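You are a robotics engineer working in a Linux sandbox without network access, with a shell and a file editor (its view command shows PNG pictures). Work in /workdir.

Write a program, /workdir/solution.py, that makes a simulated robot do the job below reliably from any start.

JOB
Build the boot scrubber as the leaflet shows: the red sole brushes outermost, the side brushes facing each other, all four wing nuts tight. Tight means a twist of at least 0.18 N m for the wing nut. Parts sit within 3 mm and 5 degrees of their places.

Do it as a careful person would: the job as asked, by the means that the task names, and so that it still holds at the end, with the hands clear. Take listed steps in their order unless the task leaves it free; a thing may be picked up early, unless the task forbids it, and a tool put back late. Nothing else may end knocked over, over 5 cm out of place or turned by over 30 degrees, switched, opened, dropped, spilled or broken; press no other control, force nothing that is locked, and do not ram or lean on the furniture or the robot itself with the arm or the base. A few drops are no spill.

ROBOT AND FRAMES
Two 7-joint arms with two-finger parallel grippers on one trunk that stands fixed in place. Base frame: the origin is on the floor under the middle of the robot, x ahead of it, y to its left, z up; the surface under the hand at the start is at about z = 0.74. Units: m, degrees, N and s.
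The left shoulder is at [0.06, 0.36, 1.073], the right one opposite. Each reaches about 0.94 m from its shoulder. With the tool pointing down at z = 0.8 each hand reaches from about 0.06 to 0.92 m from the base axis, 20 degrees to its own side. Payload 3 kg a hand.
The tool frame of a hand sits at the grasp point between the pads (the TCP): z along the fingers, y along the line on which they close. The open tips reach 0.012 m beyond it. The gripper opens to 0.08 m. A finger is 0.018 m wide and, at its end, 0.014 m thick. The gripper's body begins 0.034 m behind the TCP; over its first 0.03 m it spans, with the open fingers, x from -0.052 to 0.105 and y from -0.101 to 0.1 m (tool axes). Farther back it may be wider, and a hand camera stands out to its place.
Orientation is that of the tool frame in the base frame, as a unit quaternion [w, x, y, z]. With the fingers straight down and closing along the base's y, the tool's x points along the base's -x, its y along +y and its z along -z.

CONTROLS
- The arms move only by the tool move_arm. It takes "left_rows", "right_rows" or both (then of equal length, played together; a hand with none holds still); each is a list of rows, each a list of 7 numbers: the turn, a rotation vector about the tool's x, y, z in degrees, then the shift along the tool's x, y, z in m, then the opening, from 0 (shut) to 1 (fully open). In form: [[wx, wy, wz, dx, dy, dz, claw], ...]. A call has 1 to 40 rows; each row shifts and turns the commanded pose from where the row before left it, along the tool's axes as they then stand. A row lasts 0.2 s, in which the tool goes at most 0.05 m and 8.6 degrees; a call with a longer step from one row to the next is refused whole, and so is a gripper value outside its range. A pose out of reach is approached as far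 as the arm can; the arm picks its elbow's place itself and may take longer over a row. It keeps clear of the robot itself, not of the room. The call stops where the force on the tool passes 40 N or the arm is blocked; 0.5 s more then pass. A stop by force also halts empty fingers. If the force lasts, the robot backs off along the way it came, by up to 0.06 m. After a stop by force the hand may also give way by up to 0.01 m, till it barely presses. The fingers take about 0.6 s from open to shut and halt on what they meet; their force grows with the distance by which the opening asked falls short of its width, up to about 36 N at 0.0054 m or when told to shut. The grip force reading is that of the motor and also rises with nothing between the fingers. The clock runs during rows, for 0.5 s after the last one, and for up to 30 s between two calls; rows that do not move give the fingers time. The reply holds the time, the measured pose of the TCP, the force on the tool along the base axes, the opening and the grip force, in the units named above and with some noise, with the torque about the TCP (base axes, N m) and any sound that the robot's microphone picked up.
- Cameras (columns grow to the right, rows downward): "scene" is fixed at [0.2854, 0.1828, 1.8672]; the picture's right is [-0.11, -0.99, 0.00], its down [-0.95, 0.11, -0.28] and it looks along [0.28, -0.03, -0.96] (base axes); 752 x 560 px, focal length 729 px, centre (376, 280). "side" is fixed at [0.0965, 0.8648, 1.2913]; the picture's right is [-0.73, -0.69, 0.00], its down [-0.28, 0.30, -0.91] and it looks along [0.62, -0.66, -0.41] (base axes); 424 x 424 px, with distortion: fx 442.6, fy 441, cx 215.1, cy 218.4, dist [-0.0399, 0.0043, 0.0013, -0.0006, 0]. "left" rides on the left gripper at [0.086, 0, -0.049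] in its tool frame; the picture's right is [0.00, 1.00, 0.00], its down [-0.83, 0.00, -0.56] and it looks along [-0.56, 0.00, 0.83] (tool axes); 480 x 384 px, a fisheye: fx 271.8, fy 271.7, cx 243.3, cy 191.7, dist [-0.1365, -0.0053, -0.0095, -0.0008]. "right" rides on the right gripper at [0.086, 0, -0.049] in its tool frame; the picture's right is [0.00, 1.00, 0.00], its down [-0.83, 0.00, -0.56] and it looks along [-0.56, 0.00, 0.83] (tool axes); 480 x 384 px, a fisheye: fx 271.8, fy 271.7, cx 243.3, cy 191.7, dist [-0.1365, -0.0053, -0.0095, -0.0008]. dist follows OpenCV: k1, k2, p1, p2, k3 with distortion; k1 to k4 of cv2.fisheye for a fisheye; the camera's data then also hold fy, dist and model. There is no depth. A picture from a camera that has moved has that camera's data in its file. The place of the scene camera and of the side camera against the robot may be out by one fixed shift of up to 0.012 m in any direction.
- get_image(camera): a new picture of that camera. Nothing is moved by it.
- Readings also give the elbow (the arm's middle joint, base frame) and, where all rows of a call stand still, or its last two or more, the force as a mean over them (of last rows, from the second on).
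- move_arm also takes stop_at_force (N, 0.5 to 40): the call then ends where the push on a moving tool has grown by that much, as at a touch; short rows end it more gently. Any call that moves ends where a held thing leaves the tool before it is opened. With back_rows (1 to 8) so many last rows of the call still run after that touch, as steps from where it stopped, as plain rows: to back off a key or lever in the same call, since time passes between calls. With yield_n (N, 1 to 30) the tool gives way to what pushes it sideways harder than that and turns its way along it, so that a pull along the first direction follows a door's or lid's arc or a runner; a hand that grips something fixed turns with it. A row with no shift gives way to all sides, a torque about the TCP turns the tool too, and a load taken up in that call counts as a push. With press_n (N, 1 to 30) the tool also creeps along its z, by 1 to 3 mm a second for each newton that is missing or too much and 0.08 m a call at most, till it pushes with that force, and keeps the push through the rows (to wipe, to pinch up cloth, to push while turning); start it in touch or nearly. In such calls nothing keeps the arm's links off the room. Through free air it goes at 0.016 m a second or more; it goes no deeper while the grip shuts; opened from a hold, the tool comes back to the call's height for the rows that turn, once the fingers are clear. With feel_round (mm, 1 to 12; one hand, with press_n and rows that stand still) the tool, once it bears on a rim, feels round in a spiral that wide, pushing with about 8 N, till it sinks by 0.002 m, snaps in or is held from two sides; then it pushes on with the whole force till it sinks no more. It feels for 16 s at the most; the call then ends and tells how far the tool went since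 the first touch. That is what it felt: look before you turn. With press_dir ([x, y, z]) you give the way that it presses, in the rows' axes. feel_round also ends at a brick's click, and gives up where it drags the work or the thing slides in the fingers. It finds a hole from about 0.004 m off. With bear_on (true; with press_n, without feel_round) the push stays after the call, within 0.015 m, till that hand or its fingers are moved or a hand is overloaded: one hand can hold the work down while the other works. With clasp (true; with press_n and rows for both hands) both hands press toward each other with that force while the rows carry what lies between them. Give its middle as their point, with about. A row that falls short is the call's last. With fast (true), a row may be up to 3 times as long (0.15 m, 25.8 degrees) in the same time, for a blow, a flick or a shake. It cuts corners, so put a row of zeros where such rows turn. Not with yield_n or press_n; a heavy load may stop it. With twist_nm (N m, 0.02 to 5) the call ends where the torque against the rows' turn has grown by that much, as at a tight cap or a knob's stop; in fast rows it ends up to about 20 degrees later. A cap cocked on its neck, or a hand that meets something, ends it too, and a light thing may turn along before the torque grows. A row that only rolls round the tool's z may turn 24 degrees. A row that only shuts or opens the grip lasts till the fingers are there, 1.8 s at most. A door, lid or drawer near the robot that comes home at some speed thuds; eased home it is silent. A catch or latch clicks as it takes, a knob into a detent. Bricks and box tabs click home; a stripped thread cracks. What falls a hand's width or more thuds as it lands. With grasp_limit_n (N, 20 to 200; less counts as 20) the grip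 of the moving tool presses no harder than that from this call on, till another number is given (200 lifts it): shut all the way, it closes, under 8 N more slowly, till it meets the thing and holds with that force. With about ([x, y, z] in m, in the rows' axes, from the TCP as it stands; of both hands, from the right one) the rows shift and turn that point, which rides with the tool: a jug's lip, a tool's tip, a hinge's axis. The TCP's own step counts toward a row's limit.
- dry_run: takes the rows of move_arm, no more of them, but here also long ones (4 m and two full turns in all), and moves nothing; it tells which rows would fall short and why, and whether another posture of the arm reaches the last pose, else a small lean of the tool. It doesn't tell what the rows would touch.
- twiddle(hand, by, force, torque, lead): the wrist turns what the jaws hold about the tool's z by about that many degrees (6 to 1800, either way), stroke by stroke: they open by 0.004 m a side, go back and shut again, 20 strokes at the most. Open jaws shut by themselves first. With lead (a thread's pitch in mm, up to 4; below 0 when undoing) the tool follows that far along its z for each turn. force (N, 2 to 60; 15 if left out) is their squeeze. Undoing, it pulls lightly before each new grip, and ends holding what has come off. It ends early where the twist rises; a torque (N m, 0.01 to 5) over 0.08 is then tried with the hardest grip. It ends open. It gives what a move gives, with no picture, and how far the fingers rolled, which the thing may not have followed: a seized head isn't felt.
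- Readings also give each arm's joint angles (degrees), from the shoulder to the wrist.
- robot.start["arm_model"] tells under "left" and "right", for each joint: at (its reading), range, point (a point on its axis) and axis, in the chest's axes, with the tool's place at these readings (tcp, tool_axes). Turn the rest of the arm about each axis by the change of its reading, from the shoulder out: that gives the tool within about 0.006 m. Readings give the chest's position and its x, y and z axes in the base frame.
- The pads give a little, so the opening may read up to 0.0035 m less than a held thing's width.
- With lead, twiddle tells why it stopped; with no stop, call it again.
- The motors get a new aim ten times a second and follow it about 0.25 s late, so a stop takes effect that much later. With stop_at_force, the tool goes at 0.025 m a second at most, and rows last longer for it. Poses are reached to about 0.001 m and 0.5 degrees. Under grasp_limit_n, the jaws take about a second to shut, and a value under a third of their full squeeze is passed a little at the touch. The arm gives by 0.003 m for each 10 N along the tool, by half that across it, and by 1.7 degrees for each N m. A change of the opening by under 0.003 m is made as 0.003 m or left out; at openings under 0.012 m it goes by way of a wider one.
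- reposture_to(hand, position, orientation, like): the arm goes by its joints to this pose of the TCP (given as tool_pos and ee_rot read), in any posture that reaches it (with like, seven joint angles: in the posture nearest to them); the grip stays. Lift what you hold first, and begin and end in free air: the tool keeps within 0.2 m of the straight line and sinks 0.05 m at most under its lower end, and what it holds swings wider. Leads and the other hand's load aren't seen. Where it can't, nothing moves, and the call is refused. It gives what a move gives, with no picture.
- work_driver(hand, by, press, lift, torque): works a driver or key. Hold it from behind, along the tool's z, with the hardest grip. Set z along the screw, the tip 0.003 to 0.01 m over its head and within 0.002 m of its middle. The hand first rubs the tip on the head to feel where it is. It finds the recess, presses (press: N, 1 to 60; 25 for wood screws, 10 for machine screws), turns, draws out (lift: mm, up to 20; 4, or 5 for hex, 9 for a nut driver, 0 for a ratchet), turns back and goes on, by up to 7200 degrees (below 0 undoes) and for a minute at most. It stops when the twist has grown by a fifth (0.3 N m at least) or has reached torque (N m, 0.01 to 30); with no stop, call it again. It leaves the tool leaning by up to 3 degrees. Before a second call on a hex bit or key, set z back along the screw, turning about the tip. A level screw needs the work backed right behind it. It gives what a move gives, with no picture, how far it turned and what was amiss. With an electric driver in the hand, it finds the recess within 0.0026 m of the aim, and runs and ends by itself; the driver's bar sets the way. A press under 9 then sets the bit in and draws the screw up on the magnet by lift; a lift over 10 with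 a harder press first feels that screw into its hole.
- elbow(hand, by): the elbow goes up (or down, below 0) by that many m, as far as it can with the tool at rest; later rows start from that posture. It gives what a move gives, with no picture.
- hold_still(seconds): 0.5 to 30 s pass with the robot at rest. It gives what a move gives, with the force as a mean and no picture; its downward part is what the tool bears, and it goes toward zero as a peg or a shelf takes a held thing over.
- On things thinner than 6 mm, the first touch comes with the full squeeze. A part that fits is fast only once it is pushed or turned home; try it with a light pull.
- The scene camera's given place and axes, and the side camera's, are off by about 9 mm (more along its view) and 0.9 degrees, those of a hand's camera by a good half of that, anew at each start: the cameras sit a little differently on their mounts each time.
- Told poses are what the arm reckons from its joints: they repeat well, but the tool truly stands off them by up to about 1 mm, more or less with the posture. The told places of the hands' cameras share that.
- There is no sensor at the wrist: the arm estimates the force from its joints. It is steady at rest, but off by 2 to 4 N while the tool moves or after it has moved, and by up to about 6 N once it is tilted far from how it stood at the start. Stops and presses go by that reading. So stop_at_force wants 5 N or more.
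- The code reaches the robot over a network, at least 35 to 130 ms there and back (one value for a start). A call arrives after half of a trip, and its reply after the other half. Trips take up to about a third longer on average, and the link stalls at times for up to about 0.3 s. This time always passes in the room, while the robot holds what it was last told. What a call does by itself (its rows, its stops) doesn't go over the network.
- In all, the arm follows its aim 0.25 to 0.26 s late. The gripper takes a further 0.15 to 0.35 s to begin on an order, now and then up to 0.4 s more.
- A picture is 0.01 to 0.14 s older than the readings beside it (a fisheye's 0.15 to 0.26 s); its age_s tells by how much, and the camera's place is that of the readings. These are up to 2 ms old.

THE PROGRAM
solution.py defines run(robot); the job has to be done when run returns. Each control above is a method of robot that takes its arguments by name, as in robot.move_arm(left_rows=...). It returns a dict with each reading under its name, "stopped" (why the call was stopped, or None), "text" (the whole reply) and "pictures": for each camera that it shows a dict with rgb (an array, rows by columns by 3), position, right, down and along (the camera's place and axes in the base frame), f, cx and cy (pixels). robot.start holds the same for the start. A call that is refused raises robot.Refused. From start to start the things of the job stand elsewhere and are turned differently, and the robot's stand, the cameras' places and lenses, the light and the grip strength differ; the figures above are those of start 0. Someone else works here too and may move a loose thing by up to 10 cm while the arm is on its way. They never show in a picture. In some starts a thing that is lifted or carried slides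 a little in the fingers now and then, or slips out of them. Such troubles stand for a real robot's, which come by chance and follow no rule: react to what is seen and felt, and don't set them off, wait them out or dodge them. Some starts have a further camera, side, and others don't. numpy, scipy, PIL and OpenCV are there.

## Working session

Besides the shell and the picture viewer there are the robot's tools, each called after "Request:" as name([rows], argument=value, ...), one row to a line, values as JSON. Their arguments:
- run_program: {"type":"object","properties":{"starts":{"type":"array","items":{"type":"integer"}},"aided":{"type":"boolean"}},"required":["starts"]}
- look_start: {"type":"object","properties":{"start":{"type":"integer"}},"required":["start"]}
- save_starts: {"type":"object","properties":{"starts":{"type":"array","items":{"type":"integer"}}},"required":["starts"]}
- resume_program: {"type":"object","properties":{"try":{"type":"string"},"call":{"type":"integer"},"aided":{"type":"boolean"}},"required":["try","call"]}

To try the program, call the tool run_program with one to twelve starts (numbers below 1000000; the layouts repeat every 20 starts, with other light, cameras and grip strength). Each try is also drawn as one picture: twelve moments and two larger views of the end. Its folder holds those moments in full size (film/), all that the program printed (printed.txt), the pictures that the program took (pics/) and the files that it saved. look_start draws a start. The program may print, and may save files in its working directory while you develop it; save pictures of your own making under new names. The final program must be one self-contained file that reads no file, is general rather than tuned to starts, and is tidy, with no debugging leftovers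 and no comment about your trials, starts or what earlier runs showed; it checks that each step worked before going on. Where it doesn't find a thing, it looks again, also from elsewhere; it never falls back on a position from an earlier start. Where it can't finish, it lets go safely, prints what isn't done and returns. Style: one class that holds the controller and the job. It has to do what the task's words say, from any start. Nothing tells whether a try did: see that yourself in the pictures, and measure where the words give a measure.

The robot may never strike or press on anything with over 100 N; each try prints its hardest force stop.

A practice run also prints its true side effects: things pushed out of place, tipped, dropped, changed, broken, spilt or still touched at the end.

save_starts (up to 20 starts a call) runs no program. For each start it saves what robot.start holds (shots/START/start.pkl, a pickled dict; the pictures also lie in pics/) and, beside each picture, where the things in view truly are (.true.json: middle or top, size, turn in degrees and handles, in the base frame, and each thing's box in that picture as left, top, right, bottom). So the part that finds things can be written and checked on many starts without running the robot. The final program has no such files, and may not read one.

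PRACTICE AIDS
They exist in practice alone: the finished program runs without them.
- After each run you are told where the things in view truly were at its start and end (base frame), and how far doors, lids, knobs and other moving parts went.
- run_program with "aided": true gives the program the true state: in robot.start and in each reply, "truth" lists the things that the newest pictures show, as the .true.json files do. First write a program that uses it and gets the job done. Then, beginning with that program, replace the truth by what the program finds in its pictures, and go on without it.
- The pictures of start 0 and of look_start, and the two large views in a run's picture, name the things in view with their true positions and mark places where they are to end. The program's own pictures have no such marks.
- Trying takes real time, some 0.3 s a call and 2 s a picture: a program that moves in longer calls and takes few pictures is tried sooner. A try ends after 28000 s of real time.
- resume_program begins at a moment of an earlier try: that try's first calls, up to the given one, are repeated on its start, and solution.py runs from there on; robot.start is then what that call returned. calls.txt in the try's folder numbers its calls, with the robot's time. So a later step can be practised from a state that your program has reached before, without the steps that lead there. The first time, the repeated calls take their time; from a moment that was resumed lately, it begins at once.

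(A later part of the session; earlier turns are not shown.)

Request:
run_program(starts=[1000,1001,1002,1003,1004,1005,1006,1007,1008,1009])

```text
start 1000: the program ran to its end; ended at 2336 s after 947 calls; force stops 0; side effects: none; picture: runs/020_start1000/film.png
truly, at the start (base frame, m): scrubber base middle [0.675, 0.065, 0.795], turned -90.0 degrees; stiff sole brush middle [0.736, 0.419, 0.765], turned -71.0 degrees; soft sole brush middle [0.488, 0.259, 0.761], turned -149.0 degrees; soft sole brush middle [0.867, 0.469, 0.753], turned -98.0 degrees; stiff sole brush middle [0.645, 0.393, 0.765], turned -88.0 degrees; clamp bar middle [0.584, -0.185, 0.754], turned 0.0 degrees; side brush middle [0.712, -0.185, 0.767], turned 0.0 degrees; clamp bar middle [0.64, -0.185, 0.754], turned 0.0 degrees; side brush middle [0.798, -0.185, 0.767], turned 0.0 degrees; spacer middle [0.552, 0.415, 0.76], turned 113.0 degrees; spacer middle [0.747, 0.271, 0.76], turned -15.0 degrees; spacer middle [0.688, 0.28, 0.76], turned 89.0 degrees; spacer middle [0.816, 0.208, 0.749], turned -177.0 degrees; wing nut middle [0.659, -0.341, 0.756], turned -40.0 degrees; wing nut middle [0.674, -0.295, 0.756], turned 18.0 degrees; wing nut middle [0.733, -0.32, 0.758], turned -90.0 degrees
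truly, at the end (base frame, m): scrubber base middle [0.609, 0.068, 0.795], turned -89.0 degrees; stiff sole brush middle [0.54, 0.068, 0.77], turned -90.0 degrees; soft sole brush middle [0.586, 0.069, 0.77], turned 91.0 degrees; soft sole brush middle [0.632, 0.069, 0.77], turned 90.0 degrees; stiff sole brush middle [0.678, 0.069, 0.77], turned -89.0 degrees; clamp bar middle [0.608, 0.153, 0.773], turned -90.0 degrees; side brush middle [0.608, 0.14, 0.818], turned -89.0 degrees; clamp bar middle [0.61, -0.016, 0.773], turned -89.0 degrees; side brush middle [0.611, -0.003, 0.818], turned 91.0 degrees; spacer middle [0.562, 0.152, 0.789], turned 80.0 degrees; spacer middle [0.564, -0.017, 0.789], turned -31.0 degrees; spacer middle [0.654, 0.154, 0.788], turned 65.0 degrees; spacer middle [0.656, -0.015, 0.789], turned -82.0 degrees; wing nut middle [0.564, -0.017, 0.845], turned -67.0 degrees; wing nut middle [0.654, 0.154, 0.845], turned -158.0 degrees; wing nut middle [0.562, 0.153, 0.845], turned -72.0 degrees
Could not fit a yellow sole brush: the yellow sole brush has moved.
Could not fit a side brush: the side brush does not go in.
The boot scrubber is built.

start 1001: the program ran to its end; ended at 2122 s after 883 calls; force stops 0; side effects: none; picture: runs/020_start1001/film.png
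truly, at the start (base frame, m): scrubber base middle [0.772, -0.095, 0.795], turned 169.0 degrees; stiff sole brush middle [0.785, 0.28, 0.765], turned -95.0 degrees; soft sole brush middle [0.552, 0.174, 0.761], turned 21.0 degrees; soft sole brush middle [0.839, 0.224, 0.765], turned 94.0 degrees; stiff sole brush middle [0.712, 0.237, 0.765], turned -90.0 degrees; clamp bar middle [0.634, -0.335, 0.754], turned 0.0 degrees; side brush middle [0.762, -0.335, 0.767], turned 0.0 degrees; clamp bar middle [0.69, -0.335, 0.754], turned 0.0 degrees; side brush middle [0.848, -0.335, 0.767], turned 0.0 degrees; spacer middle [0.576, 0.091, 0.751], turned -129.0 degrees; spacer middle [0.666, 0.082, 0.76], turned -110.0 degrees; spacer middle [0.808, 0.044, 0.749], turned -170.0 degrees; spacer middle [0.899, 0.17, 0.749], turned 84.0 degrees; wing nut middle [0.669, -0.516, 0.747], turned 110.0 degrees; wing nut middle [0.717, -0.47, 0.758], turned -90.0 degrees; wing nut middle [0.762, -0.468, 0.756], turned 110.0 degrees
truly, at the end (base frame, m): scrubber base middle [0.577, -0.096, 0.795], turned 169.0 degrees; stiff sole brush middle [0.589, -0.029, 0.77], turned -11.0 degrees; soft sole brush middle [0.573, -0.119, 0.77], turned -11.0 degrees; soft sole brush middle [0.581, -0.074, 0.77], turned 169.0 degrees; stiff sole brush middle [0.564, -0.164, 0.77], turned -11.0 degrees; clamp bar middle [0.494, -0.08, 0.773], turned -11.0 degrees; side brush middle [0.507, -0.083, 0.818], turned -10.0 degrees; clamp bar middle [0.661, -0.112, 0.773], turned -11.0 degrees; side brush middle [0.648, -0.11, 0.818], turned 169.0 degrees; spacer middle [0.502, -0.035, 0.789], turned -140.0 degrees; spacer middle [0.485, -0.126, 0.789], turned -120.0 degrees; spacer middle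 [0.652, -0.158, 0.789], turned 146.0 degrees; spacer middle [0.669, -0.068, 0.789], turned -85.0 degrees; wing nut middle [0.669, -0.067, 0.845], turned -177.0 degrees; wing nut middle [0.485, -0.126, 0.845], turned 171.0 degrees; wing nut middle [0.502, -0.035, 0.845], turned -53.0 degrees
Could not fit a yellow sole brush: the yellow sole brush has moved.
Could not fit a spacer: the left arm cannot take the spacer that way.
The boot scrubber is built.

start 1002: the program ran to its end; ended at 1711 s after 710 calls; force stops 0; side effects: none; picture: runs/020_start1002/film.png
truly, at the start (base frame, m): scrubber base middle [0.626, 0.01, 0.795], turned -96.0 degrees; stiff sole brush middle [0.678, 0.337, 0.765], turned -90.0 degrees; soft sole brush middle [0.478, 0.327, 0.762], turned 149.0 degrees; soft sole brush middle [0.744, 0.337, 0.765], turned -90.0 degrees; stiff sole brush middle [0.612, 0.337, 0.765], turned -90.0 degrees; clamp bar middle [0.534, -0.235, 0.754], turned 0.0 degrees; side brush middle [0.662, -0.235, 0.767], turned 0.0 degrees; clamp bar middle [0.59, -0.235, 0.754], turned 0.0 degrees; side brush middle [0.748, -0.235, 0.767], turned 0.0 degrees; spacer middle [0.546, 0.197, 0.76], turned -90.0 degrees; spacer middle [0.644, 0.208, 0.76], turned 54.0 degrees; spacer middle [0.707, 0.201, 0.76], turned -18.0 degrees; spacer middle [0.796, 0.175, 0.749], turned 92.0 degrees; wing nut middle [0.784, -0.384, 0.756], turned -159.0 degrees; wing nut middle [0.617, -0.37, 0.758], turned -90.0 degrees; wing nut middle [0.683, -0.37, 0.758], turned -90.0 degrees
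truly, at the end (base frame, m): scrubber base middle [0.622, 0.007, 0.795], turned -95.0 degrees; stiff sole brush middle [0.69, 0.0, 0.77], turned -95.0 degrees; soft sole brush middle [0.644, 0.004, 0.77], turned 85.0 degrees; soft sole brush middle [0.599, 0.009, 0.77], turned -95.0 degrees; stiff sole brush middle [0.553, 0.013, 0.77], turned -95.0 degrees; clamp bar middle [0.628, 0.091, 0.773], turned -95.0 degrees; side brush middle [0.628, 0.079, 0.818], turned -95.0 degrees; clamp bar middle [0.613, -0.078, 0.773], turned -95.0 degrees; side brush middle [0.616, -0.065, 0.818], turned 85.0 degrees; spacer middle [0.583, 0.095, 0.789], turned -106.0 degrees; spacer middle [0.567, -0.073, 0.789], turned 31.0 degrees; spacer middle [0.675, 0.087, 0.789], turned -40.0 degrees; spacer middle [0.659, -0.082, 0.789], turned 131.0 degrees; wing nut middle [0.568, -0.073, 0.845], turned -143.0 degrees; wing nut middle [0.583, 0.096, 0.845], turned -126.0 degrees; wing nut middle [0.675, 0.087, 0.845], turned -102.0 degrees
The boot scrubber is built.

start 1003: the program ran to its end; ended at 2166 s after 785 calls; force stops 0; side effects: none; picture: runs/020_start1003/film.png
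truly, at the start (base frame, m): scrubber base middle [0.681, 0.02, 0.795], turned -91.0 degrees; stiff sole brush middle [0.724, 0.345, 0.765], turned -89.0 degrees; soft sole brush middle [0.5, 0.259, 0.756], turned -96.0 degrees; soft sole brush middle [0.836, 0.355, 0.764], turned 46.0 degrees; stiff sole brush middle [0.658, 0.344, 0.765], turned -89.0 degrees; clamp bar middle [0.584, -0.235, 0.754], turned 0.0 degrees; side brush middle [0.697, -0.208, 0.767], turned -3.0 degrees; clamp bar middle [0.64, -0.235, 0.754], turned 0.0 degrees; side brush middle [0.798, -0.235, 0.767], turned 0.0 degrees; spacer middle [0.542, 0.27, 0.749], turned 94.0 degrees; spacer middle [0.747, 0.198, 0.76], turned 167.0 degrees; spacer middle [0.697, 0.179, 0.76], turned 58.0 degrees; spacer middle [0.812, 0.238, 0.76], turned 92.0 degrees; wing nut middle [0.601, -0.37, 0.758], turned -90.0 degrees; wing nut middle [0.654, -0.351, 0.756], turned -18.0 degrees; wing nut middle [0.735, -0.345, 0.756], turned -76.0 degrees
truly, at the end (base frame, m): scrubber base middle [0.644, 0.019, 0.795], turned -90.0 degrees; stiff sole brush middle [0.713, 0.019, 0.77], turned -90.0 degrees; soft sole brush middle [0.666, 0.018, 0.77], turned 90.0 degrees; soft sole brush middle [0.621, 0.018, 0.77], turned 90.0 degrees; stiff sole brush middle [0.575, 0.019, 0.77], turned -90.0 degrees; clamp bar middle [0.644, 0.104, 0.773], turned -90.0 degrees; side brush middle [0.644, 0.09, 0.818], turned -89.0 degrees; clamp bar middle [0.644, -0.066, 0.773], turned -90.0 degrees; side brush middle [0.644, -0.053, 0.818], turned 90.0 degrees; spacer middle [0.69, -0.066, 0.789], turned -83.0 degrees; spacer middle [0.69, 0.104, 0.789], turned 149.0 degrees; spacer middle [0.598, -0.067, 0.789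], turned 103.0 degrees; spacer middle [0.598, 0.103, 0.789], turned 76.0 degrees; wing nut middle [0.598, 0.104, 0.845], turned 161.0 degrees; wing nut middle [0.598, -0.066, 0.845], turned 123.0 degrees; wing nut middle [0.69, 0.104, 0.845], turned 0.0 degrees
The boot scrubber is built.

start 1004: the program ran to its end; ended at 1769 s after 709 calls; force stops 0; side effects: none; picture: runs/020_start1004/film.png
truly, at the start (base frame, m): scrubber base middle [0.599, 0.111, 0.795], turned 167.0 degrees; stiff sole brush middle [0.676, 0.44, 0.765], turned -92.0 degrees; soft sole brush middle [0.479, 0.419, 0.762], turned 132.0 degrees; soft sole brush middle [0.721, 0.482, 0.765], turned 89.0 degrees; stiff sole brush middle [0.603, 0.491, 0.765], turned -85.0 degrees; clamp bar middle [0.534, -0.135, 0.754], turned 0.0 degrees; side brush middle [0.662, -0.135, 0.767], turned 0.0 degrees; clamp bar middle [0.59, -0.135, 0.754], turned 0.0 degrees; side brush middle [0.748, -0.135, 0.767], turned 0.0 degrees; spacer middle [0.517, 0.298, 0.76], turned -147.0 degrees; spacer middle [0.583, 0.319, 0.76], turned -127.0 degrees; spacer middle [0.664, 0.316, 0.76], turned -159.0 degrees; spacer middle [0.772, 0.476, 0.76], turned 156.0 degrees; wing nut middle [0.551, -0.27, 0.758], turned -90.0 degrees; wing nut middle [0.617, -0.27, 0.758], turned -90.0 degrees; wing nut middle [0.683, -0.27, 0.758], turned -90.0 degrees
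truly, at the end (base frame, m): scrubber base middle [0.572, 0.112, 0.795], turned 167.0 degrees; stiff sole brush middle [0.555, 0.045, 0.77], turned 167.0 degrees; soft sole brush middle [0.567, 0.09, 0.77], turned 167.0 degrees; soft sole brush middle [0.577, 0.134, 0.77], turned 167.0 degrees; stiff sole brush middle [0.588, 0.18, 0.77], turned -13.0 degrees; clamp bar middle [0.49, 0.131, 0.773], turned -13.0 degrees; side brush middle [0.502, 0.129, 0.818], turned -13.0 degrees; clamp bar middle [0.655, 0.092, 0.773], turned -13.0 degrees; side brush middle [0.642, 0.096, 0.818], turned 167.0 degrees; spacer middle [0.479, 0.088, 0.789], turned 176.0 degrees; spacer middle [0.644, 0.048, 0.789], turned -172.0 degrees; spacer middle [0.665, 0.138, 0.788], turned -174.0 degrees; spacer middle [0.5, 0.177, 0.789], turned 132.0 degrees; wing nut middle [0.479, 0.087, 0.845], turned 8.0 degrees; wing nut middle [0.644, 0.048, 0.845], turned -2.0 degrees; wing nut middle [0.5, 0.177, 0.845], turned 151.0 degrees
The boot scrubber is built.

start 1005: the program ran to its end; ended at 1931 s after 796 calls; force stops 0; side effects: none; picture: runs/020_start1005/film.png
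truly, at the start (base frame, m): scrubber base middle [0.63, -0.048, 0.795], turned -89.0 degrees; stiff sole brush middle [0.678, 0.287, 0.765], turned -90.0 degrees; soft sole brush middle [0.477, 0.284, 0.762], turned 166.0 degrees; soft sole brush middle [0.794, 0.32, 0.762], turned 106.0 degrees; stiff sole brush middle [0.612, 0.287, 0.765], turned -90.0 degrees; clamp bar middle [0.534, -0.285, 0.754], turned 0.0 degrees; side brush middle [0.662, -0.285, 0.767], turned 0.0 degrees; clamp bar middle [0.59, -0.285, 0.754], turned 0.0 degrees; side brush middle [0.748, -0.285, 0.767], turned 0.0 degrees; spacer middle [0.44, 0.224, 0.751], turned 89.0 degrees; spacer middle [0.604, 0.125, 0.76], turned -160.0 degrees; spacer middle [0.703, 0.096, 0.749], turned -9.0 degrees; spacer middle [0.523, 0.368, 0.76], turned -24.0 degrees; wing nut middle [0.724, -0.451, 0.756], turned -84.0 degrees; wing nut middle [0.588, -0.409, 0.756], turned 42.0 degrees; wing nut middle [0.671, -0.406, 0.756], turned 153.0 degrees
truly, at the end (base frame, m): scrubber base middle [0.628, -0.051, 0.795], turned -89.0 degrees; stiff sole brush middle [0.696, -0.05, 0.77], turned -89.0 degrees; soft sole brush middle [0.604, -0.052, 0.77], turned 91.0 degrees; soft sole brush middle [0.65, -0.05, 0.77], turned 91.0 degrees; stiff sole brush middle [0.559, -0.051, 0.77], turned -89.0 degrees; clamp bar middle [0.626, 0.034, 0.773], turned -89.0 degrees; side brush middle [0.626, 0.02, 0.818], turned -89.0 degrees; clamp bar middle [0.628, -0.136, 0.773], turned -90.0 degrees; side brush middle [0.628, -0.123, 0.818], turned 91.0 degrees; spacer middle [0.58, 0.033, 0.789], turned 81.0 degrees; spacer middle [0.583, -0.136, 0.789], turned -150.0 degrees; spacer middle [0.674, -0.135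, 0.789], turned 19.0 degrees; spacer middle [0.672, 0.035, 0.789], turned -80.0 degrees; wing nut middle [0.675, -0.135, 0.845], turned -70.0 degrees; wing nut middle [0.581, 0.034, 0.845], turned -158.0 degrees; wing nut middle [0.673, 0.035, 0.845], turned -94.0 degrees
Could not fit a spacer: the spacer slipped out of the left hand.
The boot scrubber is built.

start 1006: the program ran to its end; ended at 2381 s after 838 calls; force stops 0; side effects: none; picture: runs/020_start1006/film.png
truly, at the start (base frame, m): scrubber base middle [0.684, 0.061, 0.795], turned -89.0 degrees; stiff sole brush middle [0.73, 0.39, 0.765], turned -89.0 degrees; soft sole brush middle [0.558, 0.365, 0.764], turned -51.0 degrees; soft sole brush middle [0.839, 0.435, 0.764], turned -118.0 degrees; stiff sole brush middle [0.664, 0.389, 0.765], turned -89.0 degrees; clamp bar middle [0.58, -0.179, 0.754], turned 1.0 degrees; side brush middle [0.708, -0.178, 0.767], turned 1.0 degrees; clamp bar middle [0.636, -0.179, 0.754], turned 1.0 degrees; side brush middle [0.794, -0.176, 0.767], turned 1.0 degrees; spacer middle [0.545, 0.251, 0.749], turned -82.0 degrees; spacer middle [0.715, 0.263, 0.76], turned 130.0 degrees; spacer middle [0.741, 0.193, 0.749], turned 6.0 degrees; spacer middle [0.854, 0.251, 0.749], turned -89.0 degrees; wing nut middle [0.834, -0.303, 0.756], turned 26.0 degrees; wing nut middle [0.671, -0.299, 0.756], turned -153.0 degrees; wing nut middle [0.738, -0.293, 0.756], turned 5.0 degrees
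truly, at the end (base frame, m): scrubber base middle [0.606, 0.061, 0.795], turned -90.0 degrees; stiff sole brush middle [0.537, 0.061, 0.77], turned -90.0 degrees; soft sole brush middle [0.583, 0.061, 0.77], turned -90.0 degrees; soft sole brush middle [0.629, 0.06, 0.77], turned 90.0 degrees; stiff sole brush middle [0.675, 0.06, 0.77], turned -90.0 degrees; clamp bar middle [0.606, 0.145, 0.773], turned -90.0 degrees; side brush middle [0.606, 0.133, 0.818], turned -90.0 degrees; clamp bar middle [0.606, -0.024, 0.773], turned -90.0 degrees; side brush middle [0.606, -0.011, 0.818], turned 91.0 degrees; spacer middle [0.56, -0.024, 0.789], turned 58.0 degrees; spacer middle [0.56, 0.145, 0.789], turned 105.0 degrees; spacer middle [0.652, 0.146, 0.788], turned 60.0 degrees; spacer middle [0.653, -0.023, 0.788], turned -126.0 degrees; wing nut middle [0.652, -0.024, 0.845], turned 178.0 degrees; wing nut middle [0.56, -0.024, 0.845], turned -77.0 degrees; wing nut middle [0.652, 0.146, 0.845], turned -175.0 degrees
Could not fit a red sole brush: the red sole brush has moved.
The boot scrubber is built.

start 1007: the program ran to its end; ended at 1988 s after 793 calls; force stops 0; side effects: none; picture: runs/020_start1007/film.png
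truly, at the start (base frame, m): scrubber base middle [0.627, 0.019, 0.795], turned -92.0 degrees; stiff sole brush middle [0.678, 0.337, 0.765], turned -90.0 degrees; soft sole brush middle [0.497, 0.361, 0.763], turned -60.0 degrees; soft sole brush middle [0.758, 0.349, 0.765], turned -81.0 degrees; stiff sole brush middle [0.612, 0.337, 0.765], turned -90.0 degrees; clamp bar middle [0.534, -0.236, 0.754], turned 1.0 degrees; side brush middle [0.662, -0.235, 0.767], turned 1.0 degrees; clamp bar middle [0.607, -0.241, 0.754], turned -1.0 degrees; side brush middle [0.748, -0.234, 0.767], turned 1.0 degrees; spacer middle [0.429, 0.191, 0.751], turned 29.0 degrees; spacer middle [0.612, 0.197, 0.76], turned -90.0 degrees; spacer middle [0.562, 0.224, 0.76], turned 63.0 degrees; spacer middle [0.744, 0.197, 0.76], turned -90.0 degrees; wing nut middle [0.553, -0.371, 0.758], turned -89.0 degrees; wing nut middle [0.632, -0.362, 0.756], turned -96.0 degrees; wing nut middle [0.596, -0.374, 0.756], turned -97.0 degrees
truly, at the end (base frame, m): scrubber base middle [0.624, 0.018, 0.795], turned -91.0 degrees; stiff sole brush middle [0.694, 0.017, 0.77], turned -91.0 degrees; soft sole brush middle [0.647, 0.018, 0.77], turned -91.0 degrees; soft sole brush middle [0.601, 0.018, 0.77], turned -91.0 degrees; stiff sole brush middle [0.555, 0.019, 0.77], turned -91.0 degrees; clamp bar middle [0.625, 0.102, 0.773], turned -91.0 degrees; side brush middle [0.625, 0.09, 0.818], turned -91.0 degrees; clamp bar middle [0.622, -0.067, 0.773], turned -91.0 degrees; side brush middle [0.623, -0.054, 0.818], turned 89.0 degrees; spacer middle [0.579, 0.103, 0.789], turned 27.0 degrees; spacer middle [0.668, -0.068, 0.789], turned -77.0 degrees; spacer middle [0.576,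 -0.066, 0.788], turned 47.0 degrees; spacer middle [0.672, 0.102, 0.789], turned -108.0 degrees; wing nut middle [0.58, 0.104, 0.845], turned -138.0 degrees; wing nut middle [0.668, -0.068, 0.845], turned -20.0 degrees; wing nut middle [0.577, -0.066, 0.845], turned 122.0 degrees
Could not fit a red sole brush: the red sole brush slipped out of the left hand.
Could not fit a side brush: the side brush has moved.
The boot scrubber is built.

start 1008: the program ran to its end; ended at 1946 s after 786 calls; force stops 0; side effects: none; picture: runs/020_start1008/film.png
truly, at the start (base frame, m): scrubber base middle [0.675, -0.035, 0.795], turned -90.0 degrees; stiff sole brush middle [0.737, 0.343, 0.765], turned 93.0 degrees; soft sole brush middle [0.516, 0.164, 0.753], turned -89.0 degrees; soft sole brush middle [0.827, 0.348, 0.765], turned 110.0 degrees; stiff sole brush middle [0.662, 0.287, 0.765], turned -90.0 degrees; clamp bar middle [0.584, -0.285, 0.754], turned 0.0 degrees; side brush middle [0.712, -0.285, 0.767], turned 0.0 degrees; clamp bar middle [0.64, -0.285, 0.754], turned 0.0 degrees; side brush middle [0.851, -0.318, 0.766], turned -112.0 degrees; spacer middle [0.491, 0.142, 0.751], turned 90.0 degrees; spacer middle [0.629, 0.159, 0.76], turned -180.0 degrees; spacer middle [0.664, 0.106, 0.751], turned -123.0 degrees; spacer middle [0.827, 0.216, 0.76], turned -49.0 degrees; wing nut middle [0.854, -0.45, 0.747], turned 8.0 degrees; wing nut middle [0.667, -0.42, 0.758], turned -90.0 degrees; wing nut middle [0.708, -0.419, 0.756], turned -65.0 degrees
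truly, at the end (base frame, m): scrubber base middle [0.619, -0.058, 0.795], turned -90.0 degrees; stiff sole brush middle [0.688, -0.057, 0.77], turned 91.0 degrees; soft sole brush middle [0.642, -0.058, 0.77], turned -90.0 degrees; soft sole brush middle [0.597, -0.058, 0.77], turned 90.0 degrees; stiff sole brush middle [0.55, -0.059, 0.77], turned -89.0 degrees; clamp bar middle [0.618, 0.027, 0.773], turned -89.0 degrees; side brush middle [0.619, 0.013, 0.818], turned -89.0 degrees; clamp bar middle [0.62, -0.143, 0.773], turned -89.0 degrees; side brush middle [0.62, -0.13, 0.818], turned 90.0 degrees; spacer middle [0.664, 0.026, 0.789], turned 88.0 degrees; spacer middle [0.573, 0.026, 0.789], turned 175.0 degrees; spacer middle [0.574, -0.144, 0.789], turned -157.0 degrees; spacer middle [0.666, -0.142, 0.789], turned -69.0 degrees; wing nut middle [0.666, -0.143, 0.845], turned -129.0 degrees; wing nut middle [0.665, 0.027, 0.845], turned 8.0 degrees; wing nut middle [0.574, -0.143, 0.845], turned -180.0 degrees
The boot scrubber is built.

start 1009: the program ran to its end; ended at 1709 s after 679 calls; force stops 0; side effects: none; picture: runs/020_start1009/film.png
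truly, at the start (base frame, m): scrubber base middle [0.704, 0.057, 0.795], turned 0.0 degrees; stiff sole brush middle [0.728, 0.387, 0.765], turned -90.0 degrees; soft sole brush middle [0.577, 0.278, 0.765], turned -95.0 degrees; soft sole brush middle [0.794, 0.387, 0.765], turned -90.0 degrees; stiff sole brush middle [0.667, 0.368, 0.765], turned -97.0 degrees; clamp bar middle [0.584, -0.185, 0.754], turned 0.0 degrees; side brush middle [0.712, -0.185, 0.767], turned 0.0 degrees; clamp bar middle [0.64, -0.185, 0.754], turned 0.0 degrees; side brush middle [0.798, -0.185, 0.767], turned 0.0 degrees; spacer middle [0.528, 0.452, 0.751], turned -32.0 degrees; spacer middle [0.693, 0.225, 0.76], turned -10.0 degrees; spacer middle [0.728, 0.247, 0.76], turned -90.0 degrees; spacer middle [0.788, 0.229, 0.76], turned 152.0 degrees; wing nut middle [0.601, -0.32, 0.758], turned -90.0 degrees; wing nut middle [0.675, -0.313, 0.756], turned -121.0 degrees; wing nut middle [0.733, -0.32, 0.758], turned -90.0 degrees
truly, at the end (base frame, m): scrubber base middle [0.607, 0.058, 0.795], turned 0.0 degrees; stiff sole brush middle [0.606, 0.127, 0.77], turned 0.0 degrees; soft sole brush middle [0.607, 0.035, 0.77], turned 0.0 degrees; soft sole brush middle [0.606, 0.081, 0.77], turned 0.0 degrees; stiff sole brush middle [0.606, -0.01, 0.77], turned 0.0 degrees; clamp bar middle [0.522, 0.058, 0.773], turned 0.0 degrees; side brush middle [0.535, 0.059, 0.818], turned 1.0 degrees; clamp bar middle [0.691, 0.059, 0.773], turned 0.0 degrees; side brush middle [0.679, 0.059, 0.818], turned -180.0 degrees; spacer middle [0.521, 0.104, 0.789], turned -71.0 degrees; spacer middle [0.522, 0.012, 0.789], turned -31.0 degrees; spacer middle [0.691, 0.105, 0.789], turned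 -113.0 degrees; spacer middle [0.691, 0.013, 0.789], turned 127.0 degrees; wing nut middle [0.521, 0.104, 0.845], turned 2.0 degrees; wing nut middle [0.691, 0.105, 0.845], turned 0.0 degrees; wing nut middle [0.522, 0.012, 0.845], turned 136.0 degrees
The boot scrubber is built.
```

```bash
cd /workdir; ls -la solution.py; wc -l solution.py; ls runs | tail -15; ls runs/020_start1000 2>/dev/null
```

```text
-rw-r--r-- 1 agent agent 102021 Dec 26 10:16 solution.py
1921 solution.py
019_start133
019_start136
019_start137
019_start139
019_start159
020_start1000
020_start1001
020_start1002
020_start1003
020_start1004
020_start1005
020_start1006
020_start1007
020_start1008
020_start1009
calls.txt
film
film.png
pics
printed.txt
solution.py
```

View /workdir/runs/020_start1000/film.png

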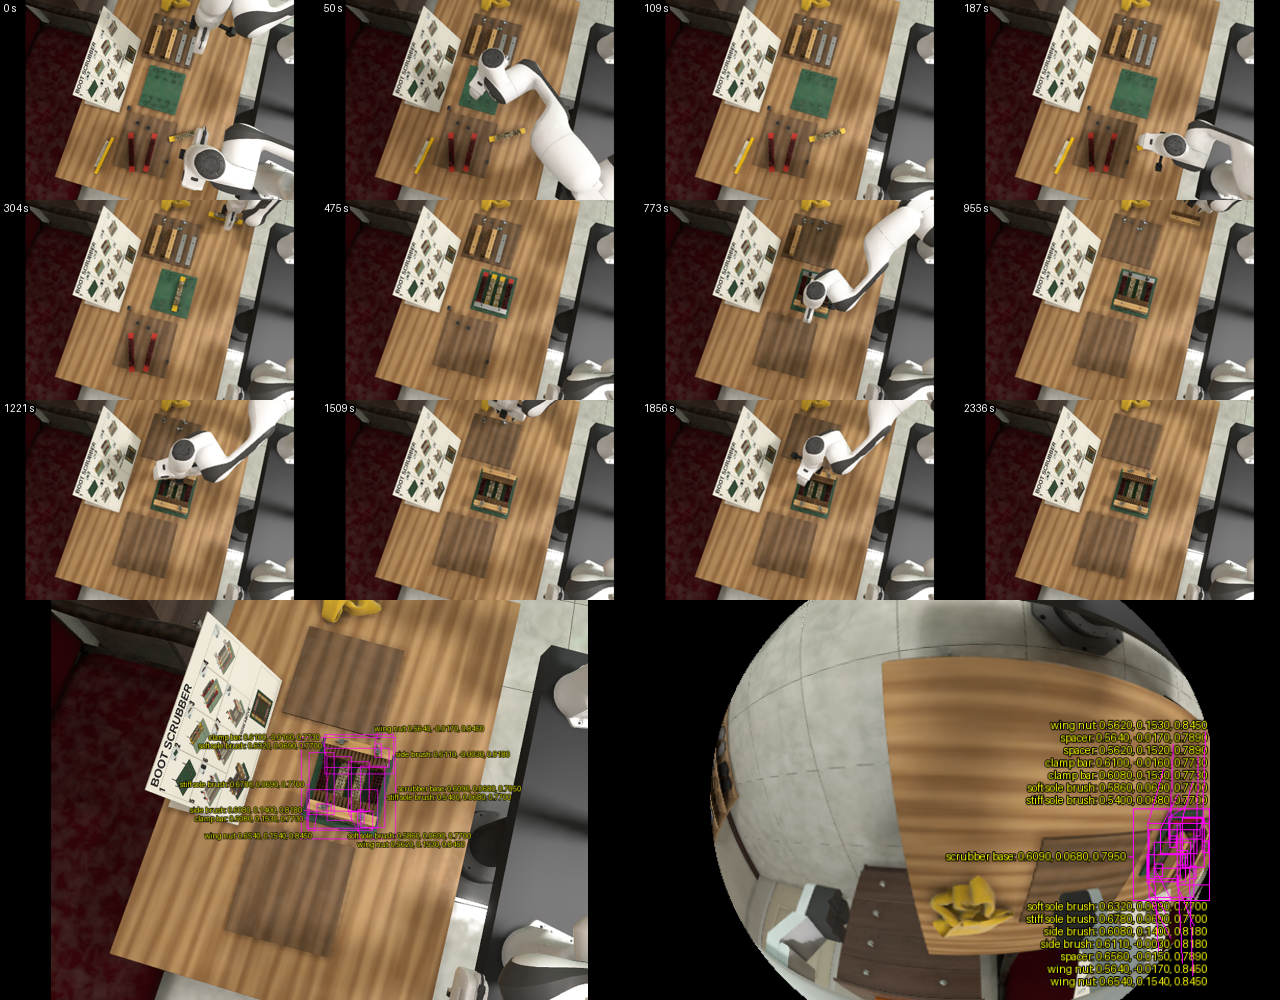

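```bash
cd /workdir; ls runs/020_start1000/film; cat runs/020_start1000/printed.txt; sed -n 1,140p solution.py
```

```text
00_0s.png
01_50s.png
02_109s.png
03_187s.png
04_304s.png
05_475s.png
06_773s.png
07_955s.png
08_1221s.png
09_1509s.png
10_1856s.png
11_2336s.png
Could not fit a yellow sole brush: the yellow sole brush has moved.
Could not fit a side brush: the side brush does not go in.
The boot scrubber is built.
"""Builds the boot scrubber shown on the leaflet with a two-armed robot.

Every part is found with the hand cameras: colours propose it, and the edges of its known shape
fix its pose. Grips are chosen by checking reach and clearance against a model of the table.
"""
from contextlib import suppress
from functools import lru_cache, partial
from itertools import product
from types import SimpleNamespace as Record

import cv2
import numpy as np
from scipy.spatial import ConvexHull
from scipy.spatial.transform import Rotation

MM = 0.001
TABLE = 0.740
X, Y, Z = np.eye(3)
HANDS = ("left", "right")


# ---------------------------------------------------------------- poses (4 x 4 matrices)

def pose(position=(0, 0, 0), rotation=np.eye(3)):
    matrix = np.eye(4)
    matrix[:3, :3], matrix[:3, 3] = rotation, position
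    return matrix


def shift(x=0.0, y=0.0, z=0.0):
    return pose((x, y, z))


def turn(axis, degrees):
    return pose(rotation=Rotation.from_rotvec(np.radians(degrees) * np.asarray(axis, float)).as_matrix())


def nudge(step):
    """The pose of a step (a shift, then a rotation vector in radians), or of each of a stack of steps."""
    step = np.array(step, float)
    matrix = np.broadcast_to(np.eye(4), step.shape[:-1] + (4, 4)).copy()
    matrix[..., :3, :3], matrix[..., :3, 3] = Rotation.from_rotvec(step[..., 3:]).as_matrix(), step[..., :3]
    return matrix


def inverse(matrix):
    return pose(-matrix[:3, :3].T @ matrix[:3, 3], matrix[:3, :3].T)


def apply(matrix, points):
    """Points moved by a pose, or by each of a stack of poses."""
    offset = matrix[..., :3, 3]
    return points @ np.swapaxes(matrix[..., :3, :3], -1, -2) + (offset if matrix.ndim == 2 else offset[:, None])


def unit(vector):
    return vector / (np.linalg.norm(vector, axis=-1, keepdims=True) + 1e-12)


def rotation_vector(a, b):
    """The turn from pose a to pose b about a's axes, in degrees."""
    return Rotation.from_matrix(a[:3, :3].T @ b[:3, :3]).as_rotvec(degrees=True)


def distance(a, b):
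    return float(np.linalg.norm(a[:3, 3] - b[:3, 3]))


def angle(a, b):
    return float(np.linalg.norm(rotation_vector(a, b)))


def angle_between(u, v):
    return float(np.degrees(np.arccos(np.clip(unit(u) @ unit(v), -1, 1))))


def heading(vector):
    return float(np.degrees(np.arctan2(vector[1], vector[0])))


DOWN = turn(Y, 180)


# ---------------------------------------------------------------- shapes: unions of convex solids

def solid(corners, material="", edges=True):
    """The convex hull of corners given in mm."""
    corners = np.asarray(corners, float) * MM
    hull = ConvexHull(corners)
    planes = np.unique(hull.equations.round(7), axis=0)
    return Record(corners=corners, hull=hull, normals=planes[:, :3], offsets=planes[:, 3],
                  material=material, edges=edges, middle=corners.mean(0),
                  radius=np.linalg.norm(corners - corners.mean(0), axis=1).max())


def box(xs, ys, zs, material="", edges=True):
    return solid(list(product(xs, ys, zs)), material, edges)


def circle(x, y, z, radius, count=24):
    a = np.arange(count) * 2 * np.pi / count
    return np.column_stack([x + radius * np.cos(a), y + radius * np.sin(a), np.full(count, z)])


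def lathe(x, y, profile, material="", edges=True):
    """A round solid about an upright axis; the profile lists (z, radius)."""
    return solid(np.vstack([circle(x, y, z, radius) for z, radius in profile]), material, edges)


def depth_in(body, points):
    """How far points lie outside a solid (negative inside); too small only near its corners."""
    return (points @ body.normals.T + body.offsets).max(-1)


def edge_rows(solids, spacing):
    """Rows of point, tangent, the normals of both faces, whether the edge is a rounded one, and its solid."""
    rows = []
    for index, body in enumerate(solids):
        hull = body.hull
        for face, (corners, neighbours) in enumerate(zip(hull.simplices, hull.neighbors)):
            for k, other in enumerate(neighbours):
                n1, n2 = hull.equations[face, :3], hull.equations[other, :3]
                if other < face or n1 @ n2 > 0.9999 or not body.edges:
                    continue
                a, b = body.corners[np.delete(corners, k)]
                count = max(1, round(np.linalg.norm(b - a) / (spacing * MM)))
                rows += [[*(a + t * (b - a)), *unit(b - a), *n1, *n2, n1 @ n2 > 0.9, index]
                         for t in (np.arange(count) + 0.5) / count]
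    return exposed(solids, np.array(rows))


def face_rows(solids, count):
    """Rows like those of edges, for about that many points spread evenly over the faces."""
    triangles = np.vstack([body.corners[body.hull.simplices] for body in solids])
    normals = np.vstack([body.hull.equations[:, :3] for body in solids])
    owners = np.concatenate([[index] * len(body.hull.simplices) for index, body in enumerate(solids)])
    sides = triangles[:, 1:] - triangles[:, :1]
    areas = np.cumsum(np.linalg.norm(np.cross(sides[:, 0], sides[:, 1]), axis=1))
    which = np.searchsorted(areas, (np.arange(count) + 0.5) / count * areas[-1])
    u, v = (np.arange(count) * [[0.7548777], [0.5698403]] + 0.5) % 1
```

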